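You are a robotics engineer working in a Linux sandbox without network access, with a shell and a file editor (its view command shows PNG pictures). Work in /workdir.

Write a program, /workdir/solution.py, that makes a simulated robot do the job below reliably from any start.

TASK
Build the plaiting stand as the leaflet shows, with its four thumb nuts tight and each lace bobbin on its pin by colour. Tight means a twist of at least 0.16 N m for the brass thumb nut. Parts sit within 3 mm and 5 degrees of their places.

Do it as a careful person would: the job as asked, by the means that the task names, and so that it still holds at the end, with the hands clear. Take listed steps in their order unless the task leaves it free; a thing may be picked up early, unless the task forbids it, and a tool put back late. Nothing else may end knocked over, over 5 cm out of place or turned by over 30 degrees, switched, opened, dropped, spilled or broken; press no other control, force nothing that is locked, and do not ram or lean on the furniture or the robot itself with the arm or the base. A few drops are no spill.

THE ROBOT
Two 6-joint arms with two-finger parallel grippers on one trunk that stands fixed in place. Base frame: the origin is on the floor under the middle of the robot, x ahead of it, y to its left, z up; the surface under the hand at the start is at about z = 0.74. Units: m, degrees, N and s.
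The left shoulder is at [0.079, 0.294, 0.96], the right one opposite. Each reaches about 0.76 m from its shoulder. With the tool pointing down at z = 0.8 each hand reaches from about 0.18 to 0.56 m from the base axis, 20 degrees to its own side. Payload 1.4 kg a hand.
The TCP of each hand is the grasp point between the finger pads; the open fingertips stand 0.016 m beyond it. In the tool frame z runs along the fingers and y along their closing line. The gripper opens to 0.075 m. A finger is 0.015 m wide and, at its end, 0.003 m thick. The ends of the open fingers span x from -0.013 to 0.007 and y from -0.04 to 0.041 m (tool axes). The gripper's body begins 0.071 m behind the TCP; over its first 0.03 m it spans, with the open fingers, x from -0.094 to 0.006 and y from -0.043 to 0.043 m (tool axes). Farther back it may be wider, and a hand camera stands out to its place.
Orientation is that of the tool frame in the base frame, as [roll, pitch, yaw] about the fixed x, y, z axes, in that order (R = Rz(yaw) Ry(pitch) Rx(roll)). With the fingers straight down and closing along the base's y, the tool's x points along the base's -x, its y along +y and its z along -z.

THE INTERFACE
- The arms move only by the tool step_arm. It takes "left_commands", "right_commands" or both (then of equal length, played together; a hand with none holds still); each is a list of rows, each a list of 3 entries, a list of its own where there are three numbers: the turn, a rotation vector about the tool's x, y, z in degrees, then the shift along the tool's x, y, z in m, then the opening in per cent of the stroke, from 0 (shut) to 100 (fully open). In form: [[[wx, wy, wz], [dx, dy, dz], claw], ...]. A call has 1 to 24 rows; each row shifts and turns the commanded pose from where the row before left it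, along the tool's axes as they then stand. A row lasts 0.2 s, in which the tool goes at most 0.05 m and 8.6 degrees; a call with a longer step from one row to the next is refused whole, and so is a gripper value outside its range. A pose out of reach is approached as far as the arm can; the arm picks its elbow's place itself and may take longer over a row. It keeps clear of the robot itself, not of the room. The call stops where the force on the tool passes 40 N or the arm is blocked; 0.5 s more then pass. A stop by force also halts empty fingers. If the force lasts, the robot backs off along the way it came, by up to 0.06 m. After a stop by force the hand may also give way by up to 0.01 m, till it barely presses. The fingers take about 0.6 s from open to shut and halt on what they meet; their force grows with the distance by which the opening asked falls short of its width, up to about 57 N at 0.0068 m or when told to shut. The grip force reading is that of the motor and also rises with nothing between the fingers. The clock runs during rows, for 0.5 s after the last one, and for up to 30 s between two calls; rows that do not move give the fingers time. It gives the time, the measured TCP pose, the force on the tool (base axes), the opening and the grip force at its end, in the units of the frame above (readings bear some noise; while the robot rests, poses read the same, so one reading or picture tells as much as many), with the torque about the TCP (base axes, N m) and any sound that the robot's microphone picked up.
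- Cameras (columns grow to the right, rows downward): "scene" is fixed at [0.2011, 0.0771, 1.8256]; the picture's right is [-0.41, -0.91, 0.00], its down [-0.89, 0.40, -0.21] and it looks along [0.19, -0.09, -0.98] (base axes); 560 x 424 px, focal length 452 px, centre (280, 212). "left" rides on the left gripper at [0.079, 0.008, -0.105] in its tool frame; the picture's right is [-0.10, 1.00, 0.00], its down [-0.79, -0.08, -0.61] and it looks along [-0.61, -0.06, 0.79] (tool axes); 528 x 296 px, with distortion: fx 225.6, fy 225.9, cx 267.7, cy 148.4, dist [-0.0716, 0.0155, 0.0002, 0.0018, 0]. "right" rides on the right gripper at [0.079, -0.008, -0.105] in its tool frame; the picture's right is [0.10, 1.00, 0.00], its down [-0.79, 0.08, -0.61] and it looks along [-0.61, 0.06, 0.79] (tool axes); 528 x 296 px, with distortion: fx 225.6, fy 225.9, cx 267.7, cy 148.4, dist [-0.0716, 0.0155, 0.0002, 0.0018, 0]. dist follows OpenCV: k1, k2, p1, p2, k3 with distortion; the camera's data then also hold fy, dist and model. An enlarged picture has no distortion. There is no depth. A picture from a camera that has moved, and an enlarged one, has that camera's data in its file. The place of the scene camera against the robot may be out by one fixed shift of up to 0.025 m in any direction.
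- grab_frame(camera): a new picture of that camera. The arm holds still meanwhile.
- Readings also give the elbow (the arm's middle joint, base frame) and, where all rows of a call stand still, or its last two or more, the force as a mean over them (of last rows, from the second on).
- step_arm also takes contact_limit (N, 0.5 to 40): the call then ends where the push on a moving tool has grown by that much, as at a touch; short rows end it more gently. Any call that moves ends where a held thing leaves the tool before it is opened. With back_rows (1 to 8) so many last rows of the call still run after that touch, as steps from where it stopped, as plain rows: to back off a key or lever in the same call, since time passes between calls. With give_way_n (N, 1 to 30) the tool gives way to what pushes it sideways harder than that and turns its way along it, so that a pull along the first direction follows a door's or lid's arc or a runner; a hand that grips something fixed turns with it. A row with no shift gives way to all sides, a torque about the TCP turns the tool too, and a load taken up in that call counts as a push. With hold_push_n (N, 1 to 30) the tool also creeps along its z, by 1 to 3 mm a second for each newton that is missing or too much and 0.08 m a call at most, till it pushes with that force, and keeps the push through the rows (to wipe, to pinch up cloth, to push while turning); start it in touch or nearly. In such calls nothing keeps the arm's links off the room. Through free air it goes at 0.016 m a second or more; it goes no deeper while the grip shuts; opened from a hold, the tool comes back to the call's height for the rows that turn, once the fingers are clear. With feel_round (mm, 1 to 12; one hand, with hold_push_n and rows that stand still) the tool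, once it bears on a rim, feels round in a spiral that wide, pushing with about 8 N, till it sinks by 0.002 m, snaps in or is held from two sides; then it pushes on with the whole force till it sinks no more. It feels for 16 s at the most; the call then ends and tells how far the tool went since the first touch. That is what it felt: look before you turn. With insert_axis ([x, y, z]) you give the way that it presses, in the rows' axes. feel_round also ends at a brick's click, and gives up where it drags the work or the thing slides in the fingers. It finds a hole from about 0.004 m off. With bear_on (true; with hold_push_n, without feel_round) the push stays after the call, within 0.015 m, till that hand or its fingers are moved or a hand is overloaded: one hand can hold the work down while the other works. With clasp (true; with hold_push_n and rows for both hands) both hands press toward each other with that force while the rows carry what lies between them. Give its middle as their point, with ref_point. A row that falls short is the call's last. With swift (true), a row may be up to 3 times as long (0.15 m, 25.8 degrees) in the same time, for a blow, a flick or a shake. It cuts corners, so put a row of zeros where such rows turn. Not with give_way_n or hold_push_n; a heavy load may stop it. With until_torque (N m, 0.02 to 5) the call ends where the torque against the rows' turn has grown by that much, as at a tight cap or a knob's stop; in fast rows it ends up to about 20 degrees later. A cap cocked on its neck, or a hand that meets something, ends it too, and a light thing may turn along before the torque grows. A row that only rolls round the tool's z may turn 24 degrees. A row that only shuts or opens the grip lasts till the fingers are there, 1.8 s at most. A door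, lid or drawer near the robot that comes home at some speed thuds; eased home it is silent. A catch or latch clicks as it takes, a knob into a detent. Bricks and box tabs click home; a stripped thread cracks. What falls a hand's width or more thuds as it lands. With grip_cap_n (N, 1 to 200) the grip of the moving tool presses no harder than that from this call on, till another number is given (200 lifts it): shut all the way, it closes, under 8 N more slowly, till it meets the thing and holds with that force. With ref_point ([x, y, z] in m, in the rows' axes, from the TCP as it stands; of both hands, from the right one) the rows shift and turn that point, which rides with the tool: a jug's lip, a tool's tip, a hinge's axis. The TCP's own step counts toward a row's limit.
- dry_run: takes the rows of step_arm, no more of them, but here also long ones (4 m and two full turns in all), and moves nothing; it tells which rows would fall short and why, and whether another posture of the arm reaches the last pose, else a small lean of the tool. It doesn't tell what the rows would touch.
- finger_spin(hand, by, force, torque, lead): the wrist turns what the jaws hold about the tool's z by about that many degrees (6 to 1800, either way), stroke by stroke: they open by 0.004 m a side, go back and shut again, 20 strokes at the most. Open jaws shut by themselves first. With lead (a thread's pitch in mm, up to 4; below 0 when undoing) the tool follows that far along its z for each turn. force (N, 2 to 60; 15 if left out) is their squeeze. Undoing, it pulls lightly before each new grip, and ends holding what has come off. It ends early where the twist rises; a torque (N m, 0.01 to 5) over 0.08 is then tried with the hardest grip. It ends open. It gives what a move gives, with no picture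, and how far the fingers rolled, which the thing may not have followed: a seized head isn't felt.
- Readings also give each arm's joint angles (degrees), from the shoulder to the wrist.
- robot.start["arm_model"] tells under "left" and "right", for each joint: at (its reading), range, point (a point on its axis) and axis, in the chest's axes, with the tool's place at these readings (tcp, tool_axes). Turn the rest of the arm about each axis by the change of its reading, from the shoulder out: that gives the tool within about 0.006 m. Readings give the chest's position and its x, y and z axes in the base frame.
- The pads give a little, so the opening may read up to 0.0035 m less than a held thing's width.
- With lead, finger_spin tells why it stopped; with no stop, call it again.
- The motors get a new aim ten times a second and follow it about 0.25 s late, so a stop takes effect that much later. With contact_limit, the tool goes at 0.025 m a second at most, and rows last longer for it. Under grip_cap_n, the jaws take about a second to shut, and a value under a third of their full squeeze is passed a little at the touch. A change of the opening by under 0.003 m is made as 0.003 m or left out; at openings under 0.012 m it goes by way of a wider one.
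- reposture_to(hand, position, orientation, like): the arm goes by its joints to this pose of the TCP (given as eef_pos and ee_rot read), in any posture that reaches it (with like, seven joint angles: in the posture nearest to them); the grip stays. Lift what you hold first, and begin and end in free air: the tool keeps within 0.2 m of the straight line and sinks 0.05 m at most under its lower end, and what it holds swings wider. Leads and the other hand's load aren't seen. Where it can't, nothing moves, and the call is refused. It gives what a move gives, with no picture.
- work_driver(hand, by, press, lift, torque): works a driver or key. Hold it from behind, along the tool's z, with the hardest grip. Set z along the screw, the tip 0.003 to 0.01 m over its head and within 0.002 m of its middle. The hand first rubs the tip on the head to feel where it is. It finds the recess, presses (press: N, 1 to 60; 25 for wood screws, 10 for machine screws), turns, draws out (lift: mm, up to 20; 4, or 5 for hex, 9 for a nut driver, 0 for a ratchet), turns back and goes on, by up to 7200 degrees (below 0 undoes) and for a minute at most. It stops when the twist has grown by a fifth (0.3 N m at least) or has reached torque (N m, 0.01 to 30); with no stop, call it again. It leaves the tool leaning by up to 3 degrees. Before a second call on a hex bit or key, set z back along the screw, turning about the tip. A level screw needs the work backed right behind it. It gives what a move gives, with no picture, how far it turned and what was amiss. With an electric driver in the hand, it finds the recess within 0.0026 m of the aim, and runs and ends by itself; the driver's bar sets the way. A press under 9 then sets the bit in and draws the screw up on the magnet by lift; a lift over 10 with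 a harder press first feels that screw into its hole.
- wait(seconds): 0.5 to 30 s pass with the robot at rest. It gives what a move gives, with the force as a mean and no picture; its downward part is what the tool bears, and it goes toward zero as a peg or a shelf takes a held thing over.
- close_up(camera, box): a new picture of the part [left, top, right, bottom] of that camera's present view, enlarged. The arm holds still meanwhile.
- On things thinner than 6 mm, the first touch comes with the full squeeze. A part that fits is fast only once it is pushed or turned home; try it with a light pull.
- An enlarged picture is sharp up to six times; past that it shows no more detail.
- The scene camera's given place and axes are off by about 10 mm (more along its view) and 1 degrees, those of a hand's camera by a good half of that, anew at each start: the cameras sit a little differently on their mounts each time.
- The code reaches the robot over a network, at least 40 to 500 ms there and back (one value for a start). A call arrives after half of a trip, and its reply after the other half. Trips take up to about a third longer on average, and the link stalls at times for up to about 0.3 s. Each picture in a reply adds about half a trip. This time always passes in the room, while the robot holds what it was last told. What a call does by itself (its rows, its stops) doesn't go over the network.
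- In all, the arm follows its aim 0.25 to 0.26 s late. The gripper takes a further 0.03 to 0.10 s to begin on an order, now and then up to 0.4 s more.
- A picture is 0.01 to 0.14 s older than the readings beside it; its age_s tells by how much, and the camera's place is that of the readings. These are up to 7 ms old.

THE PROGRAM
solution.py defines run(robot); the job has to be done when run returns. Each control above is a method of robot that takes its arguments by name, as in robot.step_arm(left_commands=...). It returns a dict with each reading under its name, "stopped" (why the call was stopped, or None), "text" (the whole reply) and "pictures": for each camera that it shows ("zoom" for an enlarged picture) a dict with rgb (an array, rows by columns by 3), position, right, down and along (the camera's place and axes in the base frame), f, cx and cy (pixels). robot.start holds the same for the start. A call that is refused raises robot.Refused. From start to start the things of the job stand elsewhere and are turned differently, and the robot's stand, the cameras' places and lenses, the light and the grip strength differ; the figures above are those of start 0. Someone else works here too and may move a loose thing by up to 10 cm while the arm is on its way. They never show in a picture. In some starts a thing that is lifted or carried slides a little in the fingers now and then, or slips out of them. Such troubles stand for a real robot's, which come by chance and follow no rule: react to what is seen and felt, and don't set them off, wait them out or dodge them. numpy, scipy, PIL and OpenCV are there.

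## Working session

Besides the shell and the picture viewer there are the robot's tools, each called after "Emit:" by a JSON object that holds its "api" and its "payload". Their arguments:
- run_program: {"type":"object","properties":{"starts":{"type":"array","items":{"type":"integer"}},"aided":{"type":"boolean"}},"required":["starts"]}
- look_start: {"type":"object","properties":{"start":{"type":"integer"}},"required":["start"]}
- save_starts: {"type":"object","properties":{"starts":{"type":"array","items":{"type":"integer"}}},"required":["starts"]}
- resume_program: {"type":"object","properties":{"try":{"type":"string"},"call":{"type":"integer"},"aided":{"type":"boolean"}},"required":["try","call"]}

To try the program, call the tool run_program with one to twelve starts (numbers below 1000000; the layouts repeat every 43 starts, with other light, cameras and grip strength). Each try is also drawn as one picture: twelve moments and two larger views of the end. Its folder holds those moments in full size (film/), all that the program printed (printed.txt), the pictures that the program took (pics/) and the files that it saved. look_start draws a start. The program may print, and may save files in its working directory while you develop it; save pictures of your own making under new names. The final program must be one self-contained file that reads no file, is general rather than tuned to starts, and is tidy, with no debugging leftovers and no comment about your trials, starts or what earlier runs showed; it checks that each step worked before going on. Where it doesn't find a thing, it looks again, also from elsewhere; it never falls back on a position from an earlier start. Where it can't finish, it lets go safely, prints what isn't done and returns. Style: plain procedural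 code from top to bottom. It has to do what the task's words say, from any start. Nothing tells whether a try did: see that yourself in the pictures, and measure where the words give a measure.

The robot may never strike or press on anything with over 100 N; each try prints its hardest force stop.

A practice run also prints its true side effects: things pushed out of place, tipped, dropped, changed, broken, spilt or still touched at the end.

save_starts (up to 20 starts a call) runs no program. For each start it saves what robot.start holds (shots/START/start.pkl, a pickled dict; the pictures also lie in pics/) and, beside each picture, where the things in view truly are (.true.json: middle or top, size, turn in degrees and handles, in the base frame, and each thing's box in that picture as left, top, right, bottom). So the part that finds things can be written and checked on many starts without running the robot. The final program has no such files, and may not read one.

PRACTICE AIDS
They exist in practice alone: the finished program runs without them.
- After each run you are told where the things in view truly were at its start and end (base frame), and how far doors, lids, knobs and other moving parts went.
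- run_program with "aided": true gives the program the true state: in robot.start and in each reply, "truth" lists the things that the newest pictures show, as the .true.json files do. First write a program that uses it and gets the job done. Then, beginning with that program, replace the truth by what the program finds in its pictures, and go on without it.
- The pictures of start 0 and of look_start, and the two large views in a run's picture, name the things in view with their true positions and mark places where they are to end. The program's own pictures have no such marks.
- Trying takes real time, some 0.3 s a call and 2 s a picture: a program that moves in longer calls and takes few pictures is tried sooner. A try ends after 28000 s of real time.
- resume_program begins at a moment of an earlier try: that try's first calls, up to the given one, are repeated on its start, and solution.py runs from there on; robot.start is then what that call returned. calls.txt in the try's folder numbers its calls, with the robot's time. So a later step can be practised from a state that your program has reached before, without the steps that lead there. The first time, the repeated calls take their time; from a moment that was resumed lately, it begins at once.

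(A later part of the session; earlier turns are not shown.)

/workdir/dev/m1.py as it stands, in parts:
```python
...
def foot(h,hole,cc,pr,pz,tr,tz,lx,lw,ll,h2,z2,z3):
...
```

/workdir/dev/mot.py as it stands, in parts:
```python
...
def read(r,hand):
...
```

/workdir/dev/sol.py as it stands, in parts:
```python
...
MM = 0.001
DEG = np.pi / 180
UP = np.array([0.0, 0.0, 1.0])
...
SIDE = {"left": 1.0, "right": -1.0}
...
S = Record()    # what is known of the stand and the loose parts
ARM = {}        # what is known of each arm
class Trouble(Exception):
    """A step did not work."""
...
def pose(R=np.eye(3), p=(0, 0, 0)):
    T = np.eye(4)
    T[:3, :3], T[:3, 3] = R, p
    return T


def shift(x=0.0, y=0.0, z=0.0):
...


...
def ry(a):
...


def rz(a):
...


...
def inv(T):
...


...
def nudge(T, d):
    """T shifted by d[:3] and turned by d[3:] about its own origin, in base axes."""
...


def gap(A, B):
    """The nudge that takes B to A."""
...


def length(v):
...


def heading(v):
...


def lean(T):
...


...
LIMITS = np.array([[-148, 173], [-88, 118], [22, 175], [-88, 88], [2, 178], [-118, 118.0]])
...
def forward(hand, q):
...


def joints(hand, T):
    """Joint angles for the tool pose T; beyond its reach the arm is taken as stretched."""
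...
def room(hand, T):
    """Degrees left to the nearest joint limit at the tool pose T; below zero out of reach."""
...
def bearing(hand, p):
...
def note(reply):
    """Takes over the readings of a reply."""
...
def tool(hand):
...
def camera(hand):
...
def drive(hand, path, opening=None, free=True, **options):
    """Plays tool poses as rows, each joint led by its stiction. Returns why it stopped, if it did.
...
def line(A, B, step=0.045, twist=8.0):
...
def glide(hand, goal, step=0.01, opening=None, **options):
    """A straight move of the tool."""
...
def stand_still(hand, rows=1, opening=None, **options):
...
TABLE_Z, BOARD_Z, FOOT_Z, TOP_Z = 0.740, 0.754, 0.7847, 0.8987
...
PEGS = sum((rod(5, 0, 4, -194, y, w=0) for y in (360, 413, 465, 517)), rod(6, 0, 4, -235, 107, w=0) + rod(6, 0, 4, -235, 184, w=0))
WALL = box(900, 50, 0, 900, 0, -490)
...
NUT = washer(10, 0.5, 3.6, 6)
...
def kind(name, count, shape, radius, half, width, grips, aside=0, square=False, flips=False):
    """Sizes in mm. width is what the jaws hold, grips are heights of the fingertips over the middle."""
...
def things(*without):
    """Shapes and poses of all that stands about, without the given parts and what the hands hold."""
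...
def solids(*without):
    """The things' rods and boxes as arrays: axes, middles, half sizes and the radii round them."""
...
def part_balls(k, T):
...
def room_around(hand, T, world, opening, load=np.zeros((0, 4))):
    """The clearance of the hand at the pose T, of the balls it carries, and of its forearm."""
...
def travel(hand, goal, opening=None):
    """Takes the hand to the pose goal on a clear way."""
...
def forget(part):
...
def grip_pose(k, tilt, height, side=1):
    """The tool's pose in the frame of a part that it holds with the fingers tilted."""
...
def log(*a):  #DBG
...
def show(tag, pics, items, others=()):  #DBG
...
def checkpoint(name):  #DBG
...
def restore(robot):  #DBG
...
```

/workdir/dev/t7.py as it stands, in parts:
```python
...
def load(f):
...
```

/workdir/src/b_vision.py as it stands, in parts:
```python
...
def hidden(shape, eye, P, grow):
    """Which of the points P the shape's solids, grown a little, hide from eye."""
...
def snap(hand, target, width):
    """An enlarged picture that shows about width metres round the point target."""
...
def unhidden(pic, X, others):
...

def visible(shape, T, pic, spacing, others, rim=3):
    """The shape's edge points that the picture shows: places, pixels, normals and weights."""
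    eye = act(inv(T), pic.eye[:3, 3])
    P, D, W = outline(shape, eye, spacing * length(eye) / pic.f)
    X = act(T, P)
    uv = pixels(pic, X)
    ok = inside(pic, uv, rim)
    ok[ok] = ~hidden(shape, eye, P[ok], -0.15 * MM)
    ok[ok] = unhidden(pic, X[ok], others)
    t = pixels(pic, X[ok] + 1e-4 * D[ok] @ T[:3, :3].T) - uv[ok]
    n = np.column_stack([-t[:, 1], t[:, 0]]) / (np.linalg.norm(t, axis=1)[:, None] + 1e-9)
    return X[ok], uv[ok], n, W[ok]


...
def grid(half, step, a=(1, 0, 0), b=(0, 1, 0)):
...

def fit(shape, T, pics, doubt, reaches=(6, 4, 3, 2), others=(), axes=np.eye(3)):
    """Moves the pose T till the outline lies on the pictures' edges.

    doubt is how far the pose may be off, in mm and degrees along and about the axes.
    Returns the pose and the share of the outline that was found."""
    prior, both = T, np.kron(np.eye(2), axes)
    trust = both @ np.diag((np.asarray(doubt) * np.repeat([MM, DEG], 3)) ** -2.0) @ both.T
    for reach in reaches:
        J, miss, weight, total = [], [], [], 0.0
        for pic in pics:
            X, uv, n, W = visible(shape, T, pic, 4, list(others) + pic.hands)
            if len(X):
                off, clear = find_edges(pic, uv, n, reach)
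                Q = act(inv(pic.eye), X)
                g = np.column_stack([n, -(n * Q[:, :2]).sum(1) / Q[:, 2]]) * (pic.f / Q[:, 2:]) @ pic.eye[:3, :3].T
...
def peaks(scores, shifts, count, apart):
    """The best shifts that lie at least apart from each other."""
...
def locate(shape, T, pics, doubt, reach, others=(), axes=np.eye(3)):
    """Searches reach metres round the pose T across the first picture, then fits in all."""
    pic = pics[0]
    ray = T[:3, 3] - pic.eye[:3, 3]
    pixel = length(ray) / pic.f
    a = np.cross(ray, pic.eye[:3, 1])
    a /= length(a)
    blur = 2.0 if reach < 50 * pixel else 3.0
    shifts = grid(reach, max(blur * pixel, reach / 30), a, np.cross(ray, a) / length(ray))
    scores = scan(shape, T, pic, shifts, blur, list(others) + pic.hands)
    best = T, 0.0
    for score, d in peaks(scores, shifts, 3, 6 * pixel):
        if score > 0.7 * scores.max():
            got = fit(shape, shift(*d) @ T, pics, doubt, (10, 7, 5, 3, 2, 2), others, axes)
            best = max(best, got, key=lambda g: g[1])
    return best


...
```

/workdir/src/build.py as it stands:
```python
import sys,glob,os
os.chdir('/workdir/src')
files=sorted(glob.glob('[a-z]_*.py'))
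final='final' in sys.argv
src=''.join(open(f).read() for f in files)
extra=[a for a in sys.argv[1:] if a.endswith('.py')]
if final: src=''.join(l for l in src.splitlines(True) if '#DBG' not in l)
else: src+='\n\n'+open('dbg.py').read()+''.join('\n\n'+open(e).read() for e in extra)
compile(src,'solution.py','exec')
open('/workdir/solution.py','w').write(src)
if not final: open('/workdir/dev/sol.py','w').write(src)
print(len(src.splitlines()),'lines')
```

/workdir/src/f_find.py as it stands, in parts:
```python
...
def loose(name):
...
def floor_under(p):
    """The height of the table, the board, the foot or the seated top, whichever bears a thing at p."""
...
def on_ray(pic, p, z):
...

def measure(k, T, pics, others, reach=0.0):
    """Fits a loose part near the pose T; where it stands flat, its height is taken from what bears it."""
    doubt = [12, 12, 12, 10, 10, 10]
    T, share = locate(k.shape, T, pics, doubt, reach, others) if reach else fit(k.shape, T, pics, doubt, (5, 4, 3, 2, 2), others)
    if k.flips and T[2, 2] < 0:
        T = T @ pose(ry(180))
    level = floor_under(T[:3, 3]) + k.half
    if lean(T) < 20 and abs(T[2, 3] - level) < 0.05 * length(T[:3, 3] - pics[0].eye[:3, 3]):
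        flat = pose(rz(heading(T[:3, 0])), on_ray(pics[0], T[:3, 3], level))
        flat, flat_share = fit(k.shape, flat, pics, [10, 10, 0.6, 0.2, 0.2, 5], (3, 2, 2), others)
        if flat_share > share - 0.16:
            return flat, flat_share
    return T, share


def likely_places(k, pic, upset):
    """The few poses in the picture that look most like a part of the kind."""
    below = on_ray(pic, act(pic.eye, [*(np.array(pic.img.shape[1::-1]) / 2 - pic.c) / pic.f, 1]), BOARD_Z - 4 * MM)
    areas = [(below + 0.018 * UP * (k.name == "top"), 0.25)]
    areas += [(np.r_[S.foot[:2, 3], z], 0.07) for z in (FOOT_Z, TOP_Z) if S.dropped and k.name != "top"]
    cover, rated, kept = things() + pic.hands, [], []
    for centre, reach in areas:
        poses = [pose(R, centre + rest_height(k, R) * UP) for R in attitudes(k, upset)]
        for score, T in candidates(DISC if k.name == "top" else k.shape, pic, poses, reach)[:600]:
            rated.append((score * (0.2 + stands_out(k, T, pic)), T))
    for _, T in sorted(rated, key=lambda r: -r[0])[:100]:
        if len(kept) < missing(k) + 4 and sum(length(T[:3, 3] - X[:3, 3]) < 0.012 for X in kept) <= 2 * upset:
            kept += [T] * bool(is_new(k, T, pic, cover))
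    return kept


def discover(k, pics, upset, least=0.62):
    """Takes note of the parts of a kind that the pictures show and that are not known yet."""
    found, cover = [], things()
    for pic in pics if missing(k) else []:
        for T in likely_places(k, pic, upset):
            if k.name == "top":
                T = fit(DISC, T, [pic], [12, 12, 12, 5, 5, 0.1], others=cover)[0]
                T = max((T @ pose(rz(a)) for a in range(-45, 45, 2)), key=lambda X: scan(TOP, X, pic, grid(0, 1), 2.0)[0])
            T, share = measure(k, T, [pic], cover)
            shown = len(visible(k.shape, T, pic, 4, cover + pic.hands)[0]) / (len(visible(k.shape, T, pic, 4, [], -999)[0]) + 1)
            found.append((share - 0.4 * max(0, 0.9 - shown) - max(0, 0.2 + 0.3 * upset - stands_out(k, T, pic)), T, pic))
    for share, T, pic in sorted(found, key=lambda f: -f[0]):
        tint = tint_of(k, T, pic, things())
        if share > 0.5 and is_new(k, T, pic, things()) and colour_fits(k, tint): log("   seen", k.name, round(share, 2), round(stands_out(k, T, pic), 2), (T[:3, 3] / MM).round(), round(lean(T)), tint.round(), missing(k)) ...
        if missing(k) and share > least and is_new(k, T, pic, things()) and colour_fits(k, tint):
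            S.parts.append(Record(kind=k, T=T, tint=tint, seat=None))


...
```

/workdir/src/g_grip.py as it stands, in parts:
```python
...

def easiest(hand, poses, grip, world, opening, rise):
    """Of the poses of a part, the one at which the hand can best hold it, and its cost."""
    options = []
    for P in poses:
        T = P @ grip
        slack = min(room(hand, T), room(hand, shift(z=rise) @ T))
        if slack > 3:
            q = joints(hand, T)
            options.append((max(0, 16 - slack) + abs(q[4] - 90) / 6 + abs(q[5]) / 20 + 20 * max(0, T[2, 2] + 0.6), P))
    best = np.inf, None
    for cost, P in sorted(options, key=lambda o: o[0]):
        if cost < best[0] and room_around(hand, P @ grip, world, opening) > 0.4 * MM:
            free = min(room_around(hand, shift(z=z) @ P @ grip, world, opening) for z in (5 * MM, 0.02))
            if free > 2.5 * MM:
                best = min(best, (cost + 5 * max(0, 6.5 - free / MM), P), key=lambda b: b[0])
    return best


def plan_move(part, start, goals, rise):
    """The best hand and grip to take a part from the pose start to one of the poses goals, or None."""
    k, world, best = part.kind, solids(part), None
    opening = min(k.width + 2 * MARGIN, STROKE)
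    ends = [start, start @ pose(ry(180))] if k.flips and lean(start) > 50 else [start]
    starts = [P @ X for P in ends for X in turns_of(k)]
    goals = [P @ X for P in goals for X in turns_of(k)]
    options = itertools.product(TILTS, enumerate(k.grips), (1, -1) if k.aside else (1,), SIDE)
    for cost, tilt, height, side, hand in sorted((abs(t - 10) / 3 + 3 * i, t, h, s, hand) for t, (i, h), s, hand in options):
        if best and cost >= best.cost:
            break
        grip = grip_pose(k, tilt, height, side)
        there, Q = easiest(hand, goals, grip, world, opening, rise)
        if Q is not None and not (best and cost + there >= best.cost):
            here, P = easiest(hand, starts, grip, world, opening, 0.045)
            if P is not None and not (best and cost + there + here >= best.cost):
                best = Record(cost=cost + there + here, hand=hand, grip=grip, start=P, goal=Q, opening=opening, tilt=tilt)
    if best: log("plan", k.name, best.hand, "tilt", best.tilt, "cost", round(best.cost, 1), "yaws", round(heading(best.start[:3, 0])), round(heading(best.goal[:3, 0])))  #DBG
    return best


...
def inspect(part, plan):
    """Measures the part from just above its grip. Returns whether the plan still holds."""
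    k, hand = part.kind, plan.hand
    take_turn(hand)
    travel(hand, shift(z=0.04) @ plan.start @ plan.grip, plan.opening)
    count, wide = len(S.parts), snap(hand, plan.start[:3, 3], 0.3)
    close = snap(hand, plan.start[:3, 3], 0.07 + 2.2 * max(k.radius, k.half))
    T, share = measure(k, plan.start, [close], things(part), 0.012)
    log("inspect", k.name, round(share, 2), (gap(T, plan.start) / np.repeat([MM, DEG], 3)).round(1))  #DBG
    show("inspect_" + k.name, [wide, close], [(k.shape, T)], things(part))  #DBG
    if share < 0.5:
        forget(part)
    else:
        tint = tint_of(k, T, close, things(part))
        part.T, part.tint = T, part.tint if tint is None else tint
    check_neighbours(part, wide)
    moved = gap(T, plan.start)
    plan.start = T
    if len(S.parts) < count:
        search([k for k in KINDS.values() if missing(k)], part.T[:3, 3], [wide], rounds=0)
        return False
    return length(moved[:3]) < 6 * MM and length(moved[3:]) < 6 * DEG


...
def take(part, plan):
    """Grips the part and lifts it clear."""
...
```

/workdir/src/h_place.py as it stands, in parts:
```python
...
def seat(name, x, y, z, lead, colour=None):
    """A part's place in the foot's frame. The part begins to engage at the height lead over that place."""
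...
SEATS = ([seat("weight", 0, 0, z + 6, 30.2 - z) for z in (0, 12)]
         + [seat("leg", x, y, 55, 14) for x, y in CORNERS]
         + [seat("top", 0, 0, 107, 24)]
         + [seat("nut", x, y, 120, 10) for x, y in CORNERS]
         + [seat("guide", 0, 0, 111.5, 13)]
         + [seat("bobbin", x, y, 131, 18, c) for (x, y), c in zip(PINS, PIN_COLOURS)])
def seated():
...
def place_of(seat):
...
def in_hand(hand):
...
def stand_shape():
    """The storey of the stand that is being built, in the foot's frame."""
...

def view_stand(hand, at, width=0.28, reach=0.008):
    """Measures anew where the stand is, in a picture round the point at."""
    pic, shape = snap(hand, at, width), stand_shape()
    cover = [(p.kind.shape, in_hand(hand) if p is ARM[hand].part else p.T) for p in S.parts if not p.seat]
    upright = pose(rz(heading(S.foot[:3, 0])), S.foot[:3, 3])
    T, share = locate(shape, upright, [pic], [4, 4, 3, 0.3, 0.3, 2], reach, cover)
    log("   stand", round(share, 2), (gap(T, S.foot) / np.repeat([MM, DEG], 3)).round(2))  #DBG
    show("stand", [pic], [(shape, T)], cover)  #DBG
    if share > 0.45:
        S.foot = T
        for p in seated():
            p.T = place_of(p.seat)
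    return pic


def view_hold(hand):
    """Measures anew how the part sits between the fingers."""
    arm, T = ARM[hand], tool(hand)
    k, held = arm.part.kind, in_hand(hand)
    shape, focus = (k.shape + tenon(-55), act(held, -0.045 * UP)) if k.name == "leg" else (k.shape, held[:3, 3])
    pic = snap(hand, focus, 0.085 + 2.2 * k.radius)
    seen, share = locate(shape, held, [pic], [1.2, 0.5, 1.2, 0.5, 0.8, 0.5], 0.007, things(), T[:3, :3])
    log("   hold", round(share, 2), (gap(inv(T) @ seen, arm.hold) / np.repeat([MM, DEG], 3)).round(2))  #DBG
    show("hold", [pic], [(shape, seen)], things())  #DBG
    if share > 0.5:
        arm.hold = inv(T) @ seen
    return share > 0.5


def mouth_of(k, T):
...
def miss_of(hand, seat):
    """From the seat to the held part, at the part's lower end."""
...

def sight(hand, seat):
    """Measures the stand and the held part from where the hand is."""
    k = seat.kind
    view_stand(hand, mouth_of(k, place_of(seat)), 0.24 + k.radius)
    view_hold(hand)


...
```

View /tmp/a.png

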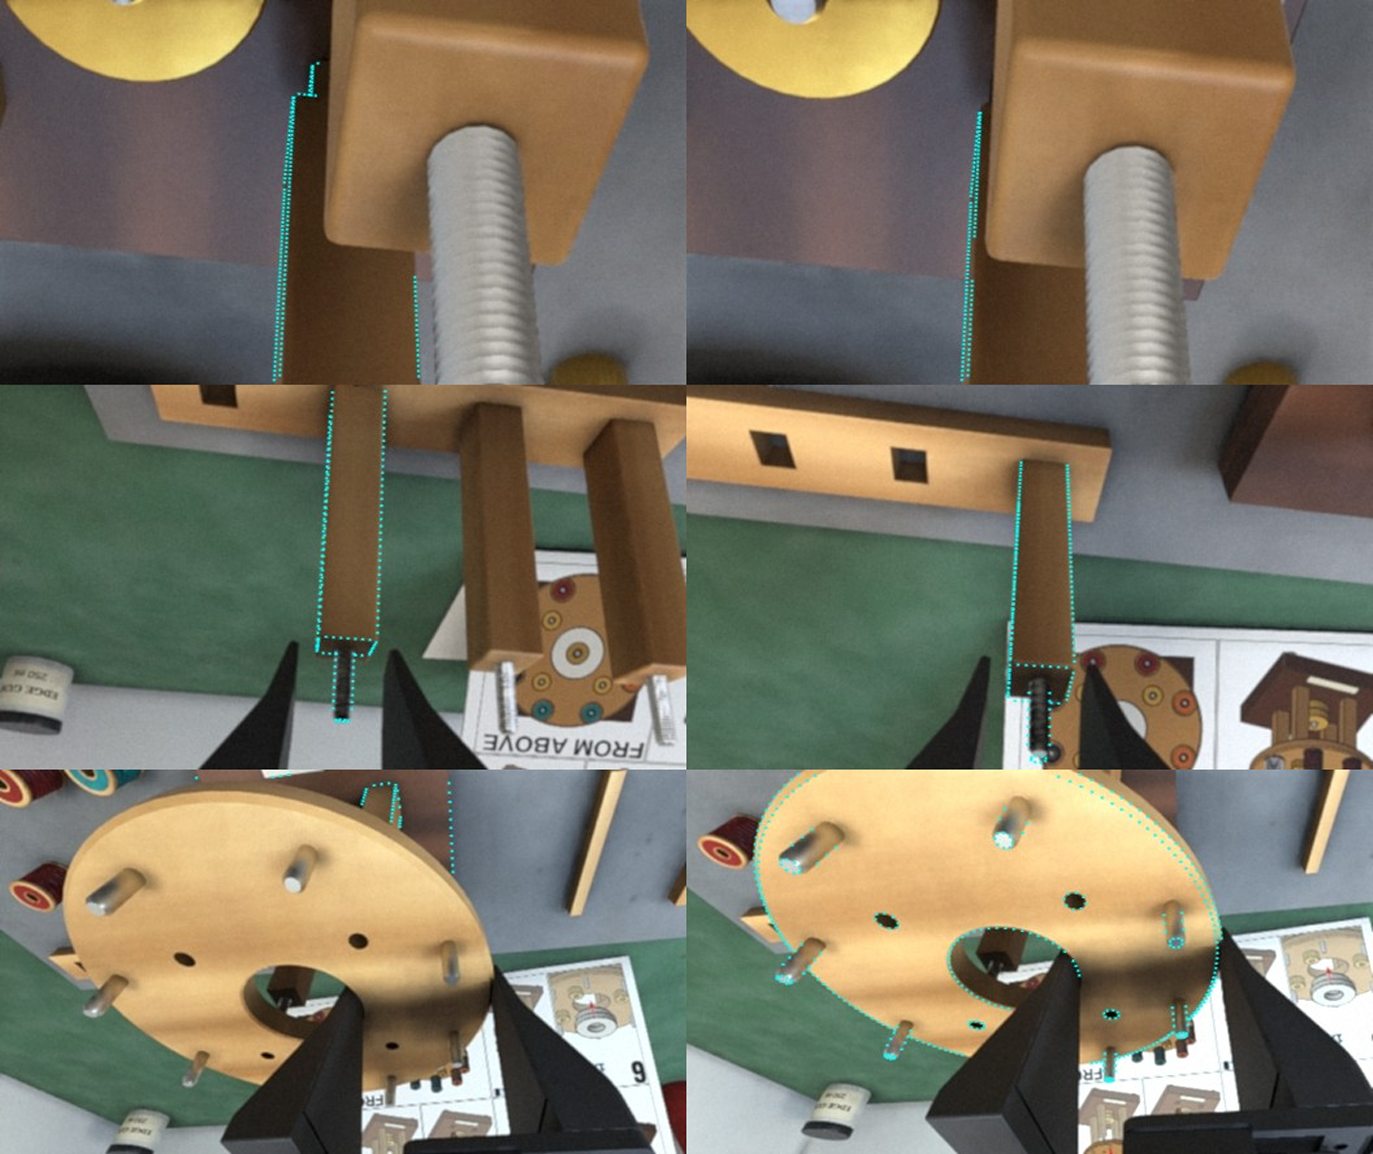

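```bash
cd /workdir/src; python3 - <<'E'
s=open('g_grip.py').read()
a=s.index('def easiest'); b=s.index('def plan_move')
s=s[:a]+'''def strain(hand, T, rise):
    """How awkward the tool pose T and the rise above it are for the arm."""
    low, high = (joints(hand, X) - ARM[hand].offset for X in (T, shift(z=rise) @ T))
    slack = np.min([low - LIMITS[:, 0], LIMITS[:, 1] - low, high - LIMITS[:, 0], LIMITS[:, 1] - high], 0)
    if slack.min() < 4:
        return np.inf
    return (max(0, 14 - slack.min()) + max(0, 30 - slack[2]) / 3 + abs(low[4] - 90) / 6 + abs(low[5]) / 20
            + 20 * max(0, T[2, 2] + 0.6))


def easiest(hand, part, poses, grip, world, opening, rise):
    """Of the poses of a part, the one at which the hand can best hold and see it, and its cost."""
    best = np.inf, None
    for cost, P in sorted(((strain(hand, P @ grip, rise), P) for P in poses), key=lambda o: o[0]):
        if cost < best[0] and room_around(hand, P @ grip, world, opening) > 0.4 * MM:
            free = min(room_around(hand, shift(z=z) @ P @ grip, world, opening) for z in (5 * MM, 0.02))
            if free > 2.5 * MM:
                lifted = shift(z=0.012) @ P
                seen = unhidden(Record(eye=lifted @ grip @ ARM[hand].mount), part_balls(part.kind, lifted)[::5, :3], things(part))
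                best = min(best, (cost + 5 * max(0, 6.5 - free / MM) + 20 * (1 - seen.mean()), P), key=lambda b: b[0])
    return best


'''+s[b:]
s=s.replace("easiest(hand, goals,","easiest(hand, part, goals,").replace("easiest(hand, starts,","easiest(hand, part, starts,")
s=s.replace("0.07 + 2.2 * max(k.radius, k.half))","0.07 + max(2.2 * k.radius, 3.4 * k.half))")
open('g_grip.py','w').write(s)

s=open('f_find.py').read()
a=s.index('def measure'); b=s.index('def likely_places')
s=s[:a]+'''def measure(k, T, pics, others, reach=0.0):
    """Fits a loose part near the pose T; where it stands flat, its height is taken from what bears it."""
    doubt = [12, 12, 12, 10, 10, 10]
    if reach and lean(T) < 3:
        doubt = [12, 12, 4, 1.5, 1.5, 10]
    T, share = locate(k.shape, T, pics, doubt, reach, others) if reach else fit(k.shape, T, pics, doubt, (5, 4, 3, 2, 2), others)
    if k.flips and T[2, 2] < 0:
        T = T @ pose(ry(180))
    level = floor_under(T[:3, 3]) + k.half
    if lean(T) < 20 and abs(T[2, 3] - level) < 0.05 * length(T[:3, 3] - pics[0].eye[:3, 3]):
        flat = pose(rz(heading(T[:3, 0])), on_ray(pics[0], T[:3, 3], level))
        flat, flat_share = fit(k.shape, flat, pics, [10, 10, 1, 0.3, 0.3, 5], (5, 3, 2, 2), others)
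        if flat_share > share - 0.16:
            return flat, flat_share
    return T, share


'''+s[b:]
open('f_find.py','w').write(s)

s=open('b_vision.py').read()
s=s.replace('''    best = T, 0.0
    for score, d in peaks(scores, shifts, 3, 6 * pixel):
        if score > 0.7 * scores.max():
            got = fit(shape, shift(*d) @ T, pics, doubt, (10, 7, 5, 3, 2, 2), others, axes)
''','''    best = fit(shape, T, pics, doubt, (5, 4, 3, 2, 2), others, axes)
    for score, d in peaks(scores, shifts, 3, 6 * pixel):
        if score > 0.7 * scores.max():
            got = fit(shape, T, pics, doubt, (10, 7, 5, 3, 2, 2), others, axes, d)
''')
s=s.replace("others=(), axes=np.eye(3)):\n    \"\"\"Moves the pose T till","others=(), axes=np.eye(3), start=np.zeros(3)):\n    \"\"\"Moves the pose T, at first by start, till")
s=s.replace("    prior, both = T, np.kron(np.eye(2), axes)\n","    prior, T, both = T, shift(*start) @ T, np.kron(np.eye(2), axes)\n")
s=s.replace('''def visible(shape''','''def share_shown(shape, T, pic, others):
    """How much of the shape's outline lies in the picture and is not hidden."""
    return len(visible(shape, T, pic, 4, list(others) + pic.hands)[0]) / (len(visible(shape, T, pic, 4, [], -999)[0]) + 1)


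def visible(shape''')
open('b_vision.py','w').write(s)
s=open('f_find.py').read()
s=s.replace('''            shown = len(visible(k.shape, T, pic, 4, cover + pic.hands)[0]) / (len(visible(k.shape, T, pic, 4, [], -999)[0]) + 1)
''','''            shown = share_shown(k.shape, T, pic, cover)
''')
open('f_find.py','w').write(s)

s=open('h_place.py').read()
a=s.index('def view_stand'); b=s.index('def view_hold')
s=s[:a]+'''def view_stand(hand, at, doubt):
    """Measures anew where the stand is, in a picture round the point at. doubt is how far it may be off, in mm."""
    pic, shape = snap(hand, at, 0.27), stand_shape()
    cover = [(p.kind.shape, in_hand(hand) if p is ARM[hand].part else p.T) for p in S.parts if not p.seat]
    known = S.foot if doubt < 2 else pose(rz(heading(S.foot[:3, 0])), [*S.foot[:2, 3], FOOT_Z])
    T, share = locate(shape, known, [pic], doubt * np.array([1, 1, 0.5, 0.1, 0.1, 0.4]), 3 * doubt * MM, cover)
    log("   stand", round(share, 2), round(share_shown(shape, T, pic, cover), 2), (gap(T, S.foot) / np.repeat([MM, DEG], 3)).round(2))  #DBG
    show("stand", [pic], [(shape, T)], cover)  #DBG
    if share > 0.45:
        S.foot = T
        for p in seated():
            p.T = place_of(p.seat)
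    return pic


'''+s[b:]
a=s.index('def sight')
s=s[:a]+'''def sight(hand, seat, doubt):
    """Measures the stand and the held part from where the hand is."""
    view_stand(hand, mouth_of(seat.kind, place_of(seat)), doubt)
    view_hold(hand)


# ---------------------------------------------------------------- setting a part on the stand

RUN_UP = np.array([0.6, 1.0, 1.2, 1.2, 1.2, 1.0])   # degrees from which each joint comes in
OFFSETS = grid(6 * MM, 0.3 * MM)                    # where the seat may be, from where it is seen


def over(hand, seat, turned, d):
    """The tool pose that puts the held part at the offset d from its seat."""
    return shift(*d) @ place_of(seat) @ turned @ inv(ARM[hand].hold)


def land(hand, goal, beyond=()):
    """Comes down to the pose goal and beyond, each joint from its own side, so that friction acts alike every time."""
    way = np.where(joints(hand, goal) > joints(hand, shift(z=0.01) @ goal), 1, -1)
    way[[0, 4, 5]] = 1
    steps = [(13, 1), (13, 1), (10.5, 0.7), (8, 0.4), (6, 0.15), (4, 0), (2, 0), (0, 0)] + [(-z, 0) for z in beyond]
    path = [forward(hand, joints(hand, shift(z=z * MM) @ goal) - k * way * RUN_UP) for z, k in steps]
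    return drive(hand, [shift(z=7 * MM) @ tool(hand)] + path, free=False)


def likely_offset(hand, seat, blocked):
    """Where the seat most likely is, given the misses at which the part came down on its rim.

    One camera tells least about the distance along its line of sight; the height of the rim tells more."""
    ray = mouth_of(seat.kind, in_hand(hand)) - camera(hand)[:3, 3]
    ahead = ray[:2] / length(ray[:2])
    along, across = OFFSETS[:, :2] @ ahead, OFFSETS[:, :2] @ [ahead[1], -ahead[0]]
    slope = length(ray[:2]) / max(-ray[2], 0.02)
    height = np.median([miss[2] for miss in blocked]) - seat.lead + 0.4 * MM
    chance = 1 / (1 + (along / (2.5 * MM)) ** 2 + (across / MM) ** 2) ** 2
    chance /= 1 + ((along + slope * height) / (slope * MM + 0.7 * MM)) ** 2
    for miss in blocked:
        chance *= 1 - 0.7 * np.exp(-(np.linalg.norm(OFFSETS - miss * [1, 1, 0], axis=1) / (1.1 * MM)) ** 4)
    side = int(len(OFFSETS) ** 0.5)
    return OFFSETS[cv2.GaussianBlur(chance.reshape(side, side), (0, 0), 2.5).argmax()]


def sink(hand, seat, drift):
    """Lowers the engaged part for as long as it follows. Returns whether it got to its seat."""
    while True:
        height = miss_of(hand, seat)[2]
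        goal = nudge(shift(z=-min(height + 3 * MM, 0.011)) @ tool(hand), -drift)
        drive(hand, line(tool(hand), goal, 0.003), free=False)
        left = miss_of(hand, seat)[2]
        log("   sink", (miss_of(hand, seat) / MM).round(1), S.reply[hand + "_force"])  #DBG
        if left < 1.5 * MM or left > height - 1.5 * MM:
            return left < 3.5 * MM


def engage(hand, seat, turned):
    """Brings the held part onto its pin or into its hole, going round again where it comes down beside it."""
    goal = over(hand, seat, turned, (seat.lead + 0.01) * UP)
    land(hand, goal)
    drift, offset, blocked = gap(tool(hand), goal), np.zeros(3), []
    sight(hand, seat, 1.0 if seat.kind.name == "top" else 3.0)
    checkpoint("hover_" + seat.kind.name)  #DBG
    for attempt in range(20):
        goal = over(hand, seat, turned, seat.lead * UP + offset)
        land(hand, nudge(goal, -drift), (2, 4.5, 7, 9))
        log("   attempt", attempt, (miss_of(hand, seat) / MM - seat.lead / MM * UP).round(1), "offset", (offset / MM).round(1), "drift", (drift / np.repeat([MM, DEG], 3)).round(1), S.reply[hand + "_force"], S.reply["time_s"])  #DBG
        if miss_of(hand, seat)[2] < seat.lead - 5 * MM and sink(hand, seat, drift):
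            return True
        drift[:2] += 0.4 * gap(tool(hand), goal)[:2]
        sight(hand, seat, 1.0)
        blocked.append(miss_of(hand, seat))
        offset = likely_offset(hand, seat, blocked)
        log("      seen", (miss_of(hand, seat) / MM - seat.lead / MM * UP).round(1))  #DBG
    return False


def let_go(hand, opening):
    """Takes the load off the arm, opens the fingers and lifts them."""
    arm = ARM[hand]
    drive(hand, [tool(hand)], free=False)
    stand_still(hand, 1, opening)
    arm.part = None
    glide(hand, shift(z=0.04) @ tool(hand), 0.008)


def set_down(part, plan, seat):
    hand, arm = plan.hand, ARM[plan.hand]
    turned = inv(place_of(seat)) @ plan.goal
    travel(hand, over(hand, seat, turned, (seat.lead + 0.02) * UP))
    if not engage(hand, seat, turned):
        raise Trouble(f"the {part.kind.name} does not go in")
    let_go(hand, plan.opening)
    part.seat, part.T = seat, place_of(seat)
    pic = view_stand(hand, part.T[:3, 3], 2.0)
    T, share = fit(part.kind.shape, part.T, [pic], [3, 3, 3, 3, 3, 3], (6, 4, 3, 2), things(part))
    log("   placed", round(share, 2), (gap(T, part.T) / np.repeat([MM, DEG], 3)).round(1))  #DBG
'''
open('h_place.py','w').write(s)
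E
cat > exp/d6.py <<'E'
def truth(tag):
    r=S.robot.grab_frame(camera='scene')
    log(tag,[{k:v for k,v in t.items() if k not in ('box',)} for t in r.get('truth',[]) if 'nut' in str(t)])
def state(hand,st,tag):
    r=S.reply; log(tag,'t',r['time_s'],'miss',(miss_of(hand,st)/MM).round(1),'F',r[hand+'_force'],'M',r[hand+'_moment'],'gap',r[hand+'_finger_gap'],r['stopped'])
def run(robot):
    global TILTS
    restore(robot)
    truth('start')
    st=min([s for s in SEATS if s.kind.name=='nut'],key=lambda s:length(place_of(s)[:2,3]-ARM['left'].base[:2]))
    TILTS=[0]
    plans=[(plan_move(p,p.T,[place_of(st)],st.lead+0.02),p) for p in loose('nut')]
    plan,part=min([x for x in plans if x[0]],key=lambda x:x[0].cost)
    inspect(part,plan); take(part,plan); hand=plan.hand
    turned = inv(place_of(st)) @ plan.goal
    travel(hand, over(hand, st, turned, (st.lead + 0.02) * UP))
    goal = over(hand, st, turned, (st.lead + 0.01) * UP)
    land(hand, goal); drift=gap(tool(hand), goal); sight(hand, st, 3.0)
    for i in range(4):
        goal = over(hand, st, turned, st.lead * UP)
        land(hand, nudge(goal, -drift), (2, 4.5, 7, 9)); state(hand,st,'landed')
        drift[:2] += 0.4 * gap(tool(hand), goal)[:2]
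        sight(hand, st, 1.0); state(hand,st,'seen'); truth('nut')
        checkpoint('nut_landed')
        if miss_of(hand,st)[2]<st.lead-2.5*MM: break
    log(S.reply['text'])
E
python3 build.py exp/d6.py
```

```text
1485 lines
```

Emit:
{"api": "resume_program", "payload": {"try": "025_start17", "call": 265, "aided": true}}

```text
start 17: the program ran to its end; ended at 471 s after 18 calls; force stops 0; side effects: plait nut1 is still touched; picture: runs/030_start17/film.png
truly, at the start (base frame, m): plaiting stand foot middle [0.445, 0.065, 0.784], turned -90.0 degrees; brass counterweight middle [0.259, -0.048, 0.76], turned 125.0 degrees; brass counterweight middle [0.322, -0.097, 0.76], turned -17.0 degrees; stand leg middle [0.53, -0.08, 0.823], turned -90.0 degrees; stand leg middle [0.53, -0.132, 0.823], turned -90.0 degrees; stand leg middle [0.53, -0.184, 0.823], turned -90.0 degrees; stand leg middle [0.53, -0.236, 0.823], turned -90.0 degrees; round stand top middle [0.47, 0.295, 0.784], turned -90.0 degrees; white lace guide middle [0.3, 0.12, 0.764], turned -90.0 degrees; red lace bobbin middle [0.375, -0.127, 0.771], turned -90.0 degrees; red lace bobbin middle [0.445, -0.184, 0.771], turned -90.0 degrees; black lace bobbin middle [0.454, -0.054, 0.771], turned 41.0 degrees; black lace bobbin middle [0.395, -0.335, 0.757], turned 179.0 degrees; teal lace bobbin middle [0.449, -0.288, 0.771], turned 92.0 degrees; teal lace bobbin middle [0.375, -0.07, 0.771], turned -90.0 degrees; orange lace bobbin middle [0.351, -0.173, 0.771], turned 96.0 degrees
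truly, at the end (base frame, m): plaiting stand foot middle [0.445, 0.065, 0.784], turned -90.0 degrees; brass counterweight middle [0.445, 0.065, 0.803], turned 170.0 degrees; brass counterweight middle [0.445, 0.066, 0.791], turned 13.0 degrees; stand leg middle [0.411, 0.099, 0.839], turned 0.0 degrees; stand leg middle [0.411, 0.031, 0.839], turned 0.0 degrees; stand leg middle [0.479, 0.099, 0.839], turned -90.0 degrees; stand leg middle [0.479, 0.031, 0.839], turned -90.0 degrees; round stand top middle [0.445, 0.066, 0.901], turned -90.0 degrees; white lace guide middle [0.3, 0.12, 0.764], turned -90.0 degrees; red lace bobbin middle [0.375, -0.127, 0.771], turned -90.0 degrees; red lace bobbin middle [0.445, -0.184, 0.771], turned -90.0 degrees; black lace bobbin middle [0.454, -0.054, 0.771], turned 41.0 degrees; black lace bobbin middle [0.395, -0.335, 0.757], turned 179.0 degrees; teal lace bobbin middle [0.449, -0.288, 0.771], turned 92.0 degrees; teal lace bobbin middle [0.375, -0.07, 0.771], turned -90.0 degrees; orange lace bobbin middle [0.351, -0.173, 0.771], turned 96.0 degrees
```

```bash
cd /workdir/runs; cat 030*/log.txt | grep -v '^   \[' | cut -c1-700 | head -40
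```

```text
restored /workdir/runs/025_start17/ck/265_set_top.pkl [array([ 0.3,  0. , -0.1]), array([-0.1, -0.1,  0.2])]
start []
plan nut left tilt 0 cost 9.4 yaws -60 -136
plan nut left tilt 0 cost 8.3 yaws 0 -136
plan nut left tilt 0 cost 8.4 yaws 0 -136
plan nut left tilt 0 cost 9.9 yaws 15 -136
inspect nut 0.53 [-0.8 -1.6  0.  -0.  -0.  -0. ]
   at grip [ 0.5  0.6  0.1 -0.  -0.5  0. ]
   closed 0.0198 55.2 [-0.2 -0.   0.  -0.   0.1  0.1]
   stand 0.76 0.61 [ 0.54 -0.83  0.23 -0.04 -0.02 -0.16]
   hold 0.62 [ 0.12 -0.   -0.22  0.   -0.08 -0.  ]
landed t 469.1 miss [ 1.  -0.7  5.6] F [0.6, -0.8, 5.6] M [-0.09, 0.09, -0.03] gap 0.0197 None
   stand 0.74 0.58 [ 0.25  0.29 -0.11 -0.01  0.   -0.04]
   hold 0.65 [ 0.1   0.04 -0.2   0.01 -0.07 -0.  ]
seen t 469.1 miss [ 0.8 -0.9  6. ] F [0.6, -0.8, 5.6] M [-0.09, 0.09, -0.03] gap 0.0197 None
nut []
== checkpoint nut_landed: call 283 t=471.1
time_s: 471.1
left_eef_pos: [0.4085, 0.1023, 0.924]
left_ee_rot: [178.7, 0.7, 49.9]
left_force: [0.6, -1.4, 4.3]
left_mean force: [0.71, -0.87, 5.09]
left_moment: [-0.05, 0.13, -0.04]
left_finger_gap: 0.0197
left_grip_force: 54.8
left_joint angles: [35.5, 26.9, 0.0, 83.9, 68.0, 89.2, -94.5]
left_elbow: [0.1731, 0.2191, 1.1959]
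right_eef_pos: [0.2452, -0.3881, 1.0023]
right_ee_rot: [-177.8, 6.6, 177.8]
right_force: [0.8, -0.7, 0.6]
right_mean force: [0.7, -0.27, 0.05]
right_moment: [-0.01, 0.03, 0.02]
right_finger_gap: 0.075
right_grip_force: 0.1
right_joint angles: [-21.5, -11.8, 0.0, 109.3, 75.6, 90.0, -19.1]
right_elbow: [0.0279, -0.2881, 1.218]
chest position: [-0.0001, -0.0, 0.9599]
chest axes: [[1.0, 0.0, 0.0001], [0.0, 1.0, 0.0], [-0.0001, 0.0, 1.0]]
```

```bash
cd /workdir/src; cat > exp/d7.py <<'E'
def nut_height(hand,st,guess):
    pic=view_stand(hand,place_of(st)[:3,3],1.0)
    pic=snap(hand,place_of(st)[:3,3],0.09)
    best=max((fit(NUT,shift(z=z*MM)@place_of(st),[pic],[.3,.3,3,.3,.3,.3],(5,4,3,2,2),[]) for z in (0,1.5,3,4.5,6)),key=lambda g:g[1])
    show('nut',[pic],[(NUT,best[0])])
    return (gap(best[0],place_of(st))[:3]/MM).round(2),round(best[1],2)
def run(robot):
    restore(robot)
    hand='left'; arm=ARM[hand]
    st=min([s for s in SEATS if s.kind.name=='nut'],key=lambda s:length(place_of(s)[:2,3]-ARM['left'].base[:2]))
    drive(hand,[tool(hand)],free=False)
    part=arm.part; arm.part=None; forget(part)
    for i in range(7):
        t=S.reply['time_s']
        r=note(S.robot.finger_spin(hand=hand,by=360,force=15,lead=1.0,torque=0.2))
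        log(i,round(r['time_s']-t,1),r['stopped'],[l for l in r['text'].splitlines() if not l.startswith(('left_','right_','chest','time'))],r['left_eef_pos'],r['left_joint angles'][-1],r['left_finger_gap'],r['left_moment'])
        log('   nut',nut_height(hand,st,0))
E
python3 build.py exp/d7.py
```

```text
1476 lines
```

Emit:
{"api": "resume_program", "payload": {"try": "030_start17", "call": 283}}

```text
start 17: the program ran to its end; ended at 770 s after 22 calls; force stops 0; side effects: none; picture: runs/031_start17/film.png
truly, at the start (base frame, m): plaiting stand foot middle [0.445, 0.065, 0.784], turned -90.0 degrees; brass counterweight middle [0.259, -0.048, 0.76], turned 125.0 degrees; brass counterweight middle [0.322, -0.097, 0.76], turned -17.0 degrees; stand leg middle [0.53, -0.08, 0.823], turned -90.0 degrees; stand leg middle [0.53, -0.132, 0.823], turned -90.0 degrees; stand leg middle [0.53, -0.184, 0.823], turned -90.0 degrees; stand leg middle [0.53, -0.236, 0.823], turned -90.0 degrees; round stand top middle [0.47, 0.295, 0.784], turned -90.0 degrees; white lace guide middle [0.3, 0.12, 0.764], turned -90.0 degrees; red lace bobbin middle [0.375, -0.127, 0.771], turned -90.0 degrees; red lace bobbin middle [0.445, -0.184, 0.771], turned -90.0 degrees; black lace bobbin middle [0.454, -0.054, 0.771], turned 41.0 degrees; black lace bobbin middle [0.395, -0.335, 0.757], turned 179.0 degrees; teal lace bobbin middle [0.449, -0.288, 0.771], turned 92.0 degrees; teal lace bobbin middle [0.375, -0.07, 0.771], turned -90.0 degrees; orange lace bobbin middle [0.351, -0.173, 0.771], turned 96.0 degrees
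truly, at the end (base frame, m): plaiting stand foot middle [0.445, 0.064, 0.784], turned -90.0 degrees; brass counterweight middle [0.445, 0.064, 0.803], turned 170.0 degrees; brass counterweight middle [0.445, 0.064, 0.791], turned 13.0 degrees; stand leg middle [0.411, 0.098, 0.839], turned 0.0 degrees; stand leg middle [0.411, 0.03, 0.839], turned 0.0 degrees; stand leg middle [0.479, 0.098, 0.839], turned -90.0 degrees; stand leg middle [0.479, 0.03, 0.839], turned -91.0 degrees; round stand top middle [0.445, 0.064, 0.901], turned -90.0 degrees; white lace guide middle [0.3, 0.12, 0.764], turned -90.0 degrees; red lace bobbin middle [0.375, -0.127, 0.771], turned -90.0 degrees; red lace bobbin middle [0.445, -0.184, 0.771], turned -90.0 degrees; black lace bobbin middle [0.454, -0.054, 0.771], turned 41.0 degrees; black lace bobbin middle [0.395, -0.335, 0.757], turned 179.0 degrees; teal lace bobbin middle [0.449, -0.288, 0.771], turned 92.0 degrees; teal lace bobbin middle [0.375, -0.07, 0.771], turned -90.0 degrees; orange lace bobbin middle [0.351, -0.173, 0.771], turned 96.0 degrees
```

```bash
cd /workdir/runs; cat 031*/log.txt | grep -v '^   \[' | cut -c1-600 | head -40
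```

```text
restored /workdir/runs/030_start17/ck/283_nut_landed.pkl [array([ 0.3, -0.1, -0.2]), array([0., 0., 0.])]
0 49.5 None ['fingers rolled: 360.0', 'strokes: 3'] [0.4173, 0.0892, 0.9207] -97.7 0.0748 [0.01, 0.01, -0.03]
   stand 0.64 0.68 [ 0.   -1.13  0.11  0.02 -0.   -0.03]
   nut (array([ 0.02, -0.05,  4.83]), 0.44)
1 70.6 None ['fingers rolled: 227.0', 'strokes: 3'] [0.4133, 0.0942, 0.9188] -89.5 0.075 [-0.02, 0.04, 0.02]
   stand 0.61 0.72 [ 0.   -0.04  0.1  -0.    0.   -0.15]
   nut (array([ 0.02, -0.03,  4.8 ]), 0.44)
2 65.7 None ['fingers rolled: 212.0', 'strokes: 3'] [0.416, 0.1009, 0.9168] -92.8 0.075 [0.0, 0.0, 0.02]
   stand 0.6 0.7 [ 0.16 -0.36  0.    0.01  0.   -0.14]
   nut (array([0.03, 0.01, 3.61]), 0.5)
3 86.6 the grip shut on nothing ['fingers rolled: 182.0', 'strokes: 3', 'stopped: the grip shut on nothing'] [0.4217, 0.1066, 0.9181] 38.1 0.0378 [-0.11, -0.01, 0.13]
   stand 0.17 0.76 [ 0.26  0.05  0.02 -0.    0.01  0.02]
   nut (array([-0. ,  0. ,  1.7]), 0.17)
4 19.4 the grip shut on nothing ['fingers rolled: 100.0', 'strokes: 2', 'stopped: the grip shut on nothing'] [0.4164, 0.1193, 0.9206] -34.8 0.0 [0.02, 0.01, -0.01]
   stand 0.57 0.63 [-0.45 -0.37  0.01  0.01 -0.    0.15]
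   nut (array([-0.05, -0.02,  3.01]), 0.46)
5 2.7 the jaws are shut, and hold nothing ['fingers rolled: 0.0', 'strokes: 0', 'stopped: the jaws are shut, and hold nothing'] [0.4163, 0.1193, 0.9205] -34.8 0.0 [0.01, 0.0, 0.03]
   stand 0.61 0.64 [-0.29 -0.15 -0.02  0.   -0.    0.15]
   nut (array([-0.1 ,  0.02,  3.26]), 0.64)
6 3.0 the jaws are shut, and hold nothing ['fingers rolled: 0.0', 'strokes: 0', 'stopped: the jaws are shut, and hold nothing'] [0.4163, 0.1194, 0.9205] -34.8 0.0 [0.01, 0.02, -0.01]
   stand 0.63 0.64 [-0.01 -0.02  0.01 -0.    0.    0.15]
   nut (array([-0.04,  0.01,  3.18]), 0.67)
```

```bash
cd /workdir/src; cat > i_nuts.py <<'E'


# ---------------------------------------------------------------- tightening the thumb nuts

NUT_OPENING = 0.035
NUT_SQUEEZE = 15.0    # N; the pads slip on the nut before its thread is overloaded


def plan_strokes(nut):
    """The hand, grip and yaws of the widest clockwise stroke round a nut."""
    world, p, best = solids(nut), place_of(nut.seat)[:3, 3], None
    for hand, tilt in itertools.product(SIDE, range(15, 56, 5)):
        grip = grip_pose(nut.kind, tilt, -2 * MM)

        def possible(yaw):
            T = pose(rz(yaw), p) @ grip
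            return (min(room(hand, T), room(hand, shift(z=0.02) @ T)) > 7 and joints(hand, T)[2] > 42
                    and room_around(hand, T, world, NUT_OPENING) > 3 * MM)

        for usable, yaws in itertools.groupby(bearing(hand, p) + np.arange(80, -81, -5), possible):
            yaws = list(yaws)
            worth = min(yaws[0] - yaws[-1], 120) - tilt
            if usable and len(yaws) > 4 and (best is None or worth > best.worth):
                spare = max(0, (yaws[0] - yaws[-1] - 120) / 2)
                best = Record(worth=worth, hand=hand, grip=grip, first=yaws[0] - spare, last=yaws[-1] + spare)
                best.tilt = tilt  #DBG
    if best is None:
        raise Trouble("a thumb nut is out of reach for turning")
    return best
E
python3 build.py exp/d7.py; cd ../dev; cat > t9.py <<'E'
import sys
from t7 import *
load(glob.glob('/workdir/runs/025_start17/ck/265*')[0])
S.parts=[p for p in S.parts if p.seat]
for x,y,yaw in ((.37,.115,0),(.37,.015,10),(.436,.065,0),(.436,.165,0),(.48,.115,10),(.48,.015,0),(.533,.115,0),(.533,.018,0),(.533,.018,13)):
    S.foot=pose(rz(yaw),(x,y,FOOT_Z)); S.rack=pose(np.eye(3),(x+.085,y-.23,BOARD_Z)); S.keep_off=[(WALL+PEGS,S.rack)]
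    S.parts=[p for p in S.parts if p.kind.name!='nut']
    for p in S.parts: p.T=place_of(p.seat)
    out=[]; t0=time.time()
    for st in SEATS:
        if st.kind.name=='nut':
            n=Record(kind=st.kind,seat=st,T=place_of(st)); S.parts.append(n)
            try: b=plan_strokes(n); out.append(f"{b.hand[0]} tilt {b.tilt} span {b.first-b.last:.0f}")
            except Trouble: out.append('none')
    print(x,y,yaw,out,round(time.time()-t0,1))
E
python3 t9.py; python3 - <<'E'
import json,glob
o=[]
for f in sorted(glob.glob('/workdir/shots/*/pics/*scene.true.json')):
    d=json.load(open(f)); d=d if isinstance(d,list) else d.get('things',d)
    for t in d:
        if 'foot' in str(t.get('name')): o.append((int(f.split('/')[3]),[round(v,3) for v in t['middle'][:2]]))
print(sorted(o))
E
```

```text
1505 lines
0.37 0.115 0 ['l tilt 15 span 120', 'l tilt 15 span 120', 'l tilt 15 span 120', 'l tilt 15 span 120'] 13.6
0.37 0.015 10 ['l tilt 15 span 120', 'l tilt 15 span 120', 'l tilt 15 span 120', 'l tilt 15 span 120'] 16.4
0.436 0.065 0 ['l tilt 15 span 120', 'l tilt 15 span 120', 'l tilt 15 span 120', 'l tilt 20 span 120'] 14.1
0.436 0.165 0 ['l tilt 15 span 120', 'l tilt 15 span 120', 'l tilt 15 span 120', 'l tilt 15 span 120'] 9.8
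0.48 0.115 10 ['l tilt 15 span 120', 'l tilt 15 span 120', 'l tilt 15 span 120', 'l tilt 25 span 120'] 8.8
0.48 0.015 0 ['l tilt 30 span 120', 'l tilt 15 span 120', 'r tilt 15 span 120', 'r tilt 40 span 120'] 10.6
0.533 0.115 0 ['l tilt 35 span 120', 'l tilt 15 span 120', 'l tilt 20 span 120', 'l tilt 45 span 120'] 6.7
0.533 0.018 0 ['l tilt 45 span 110', 'l tilt 25 span 120', 'r tilt 35 span 120', 'r tilt 45 span 90'] 6.4
0.533 0.018 13 ['l tilt 45 span 110', 'l tilt 25 span 120', 'r tilt 35 span 120', 'l tilt 55 span 100'] 6.8Traceback (most recent call last):
  File "<stdin>", line 6, in <module>
KeyError: 'middle'
```

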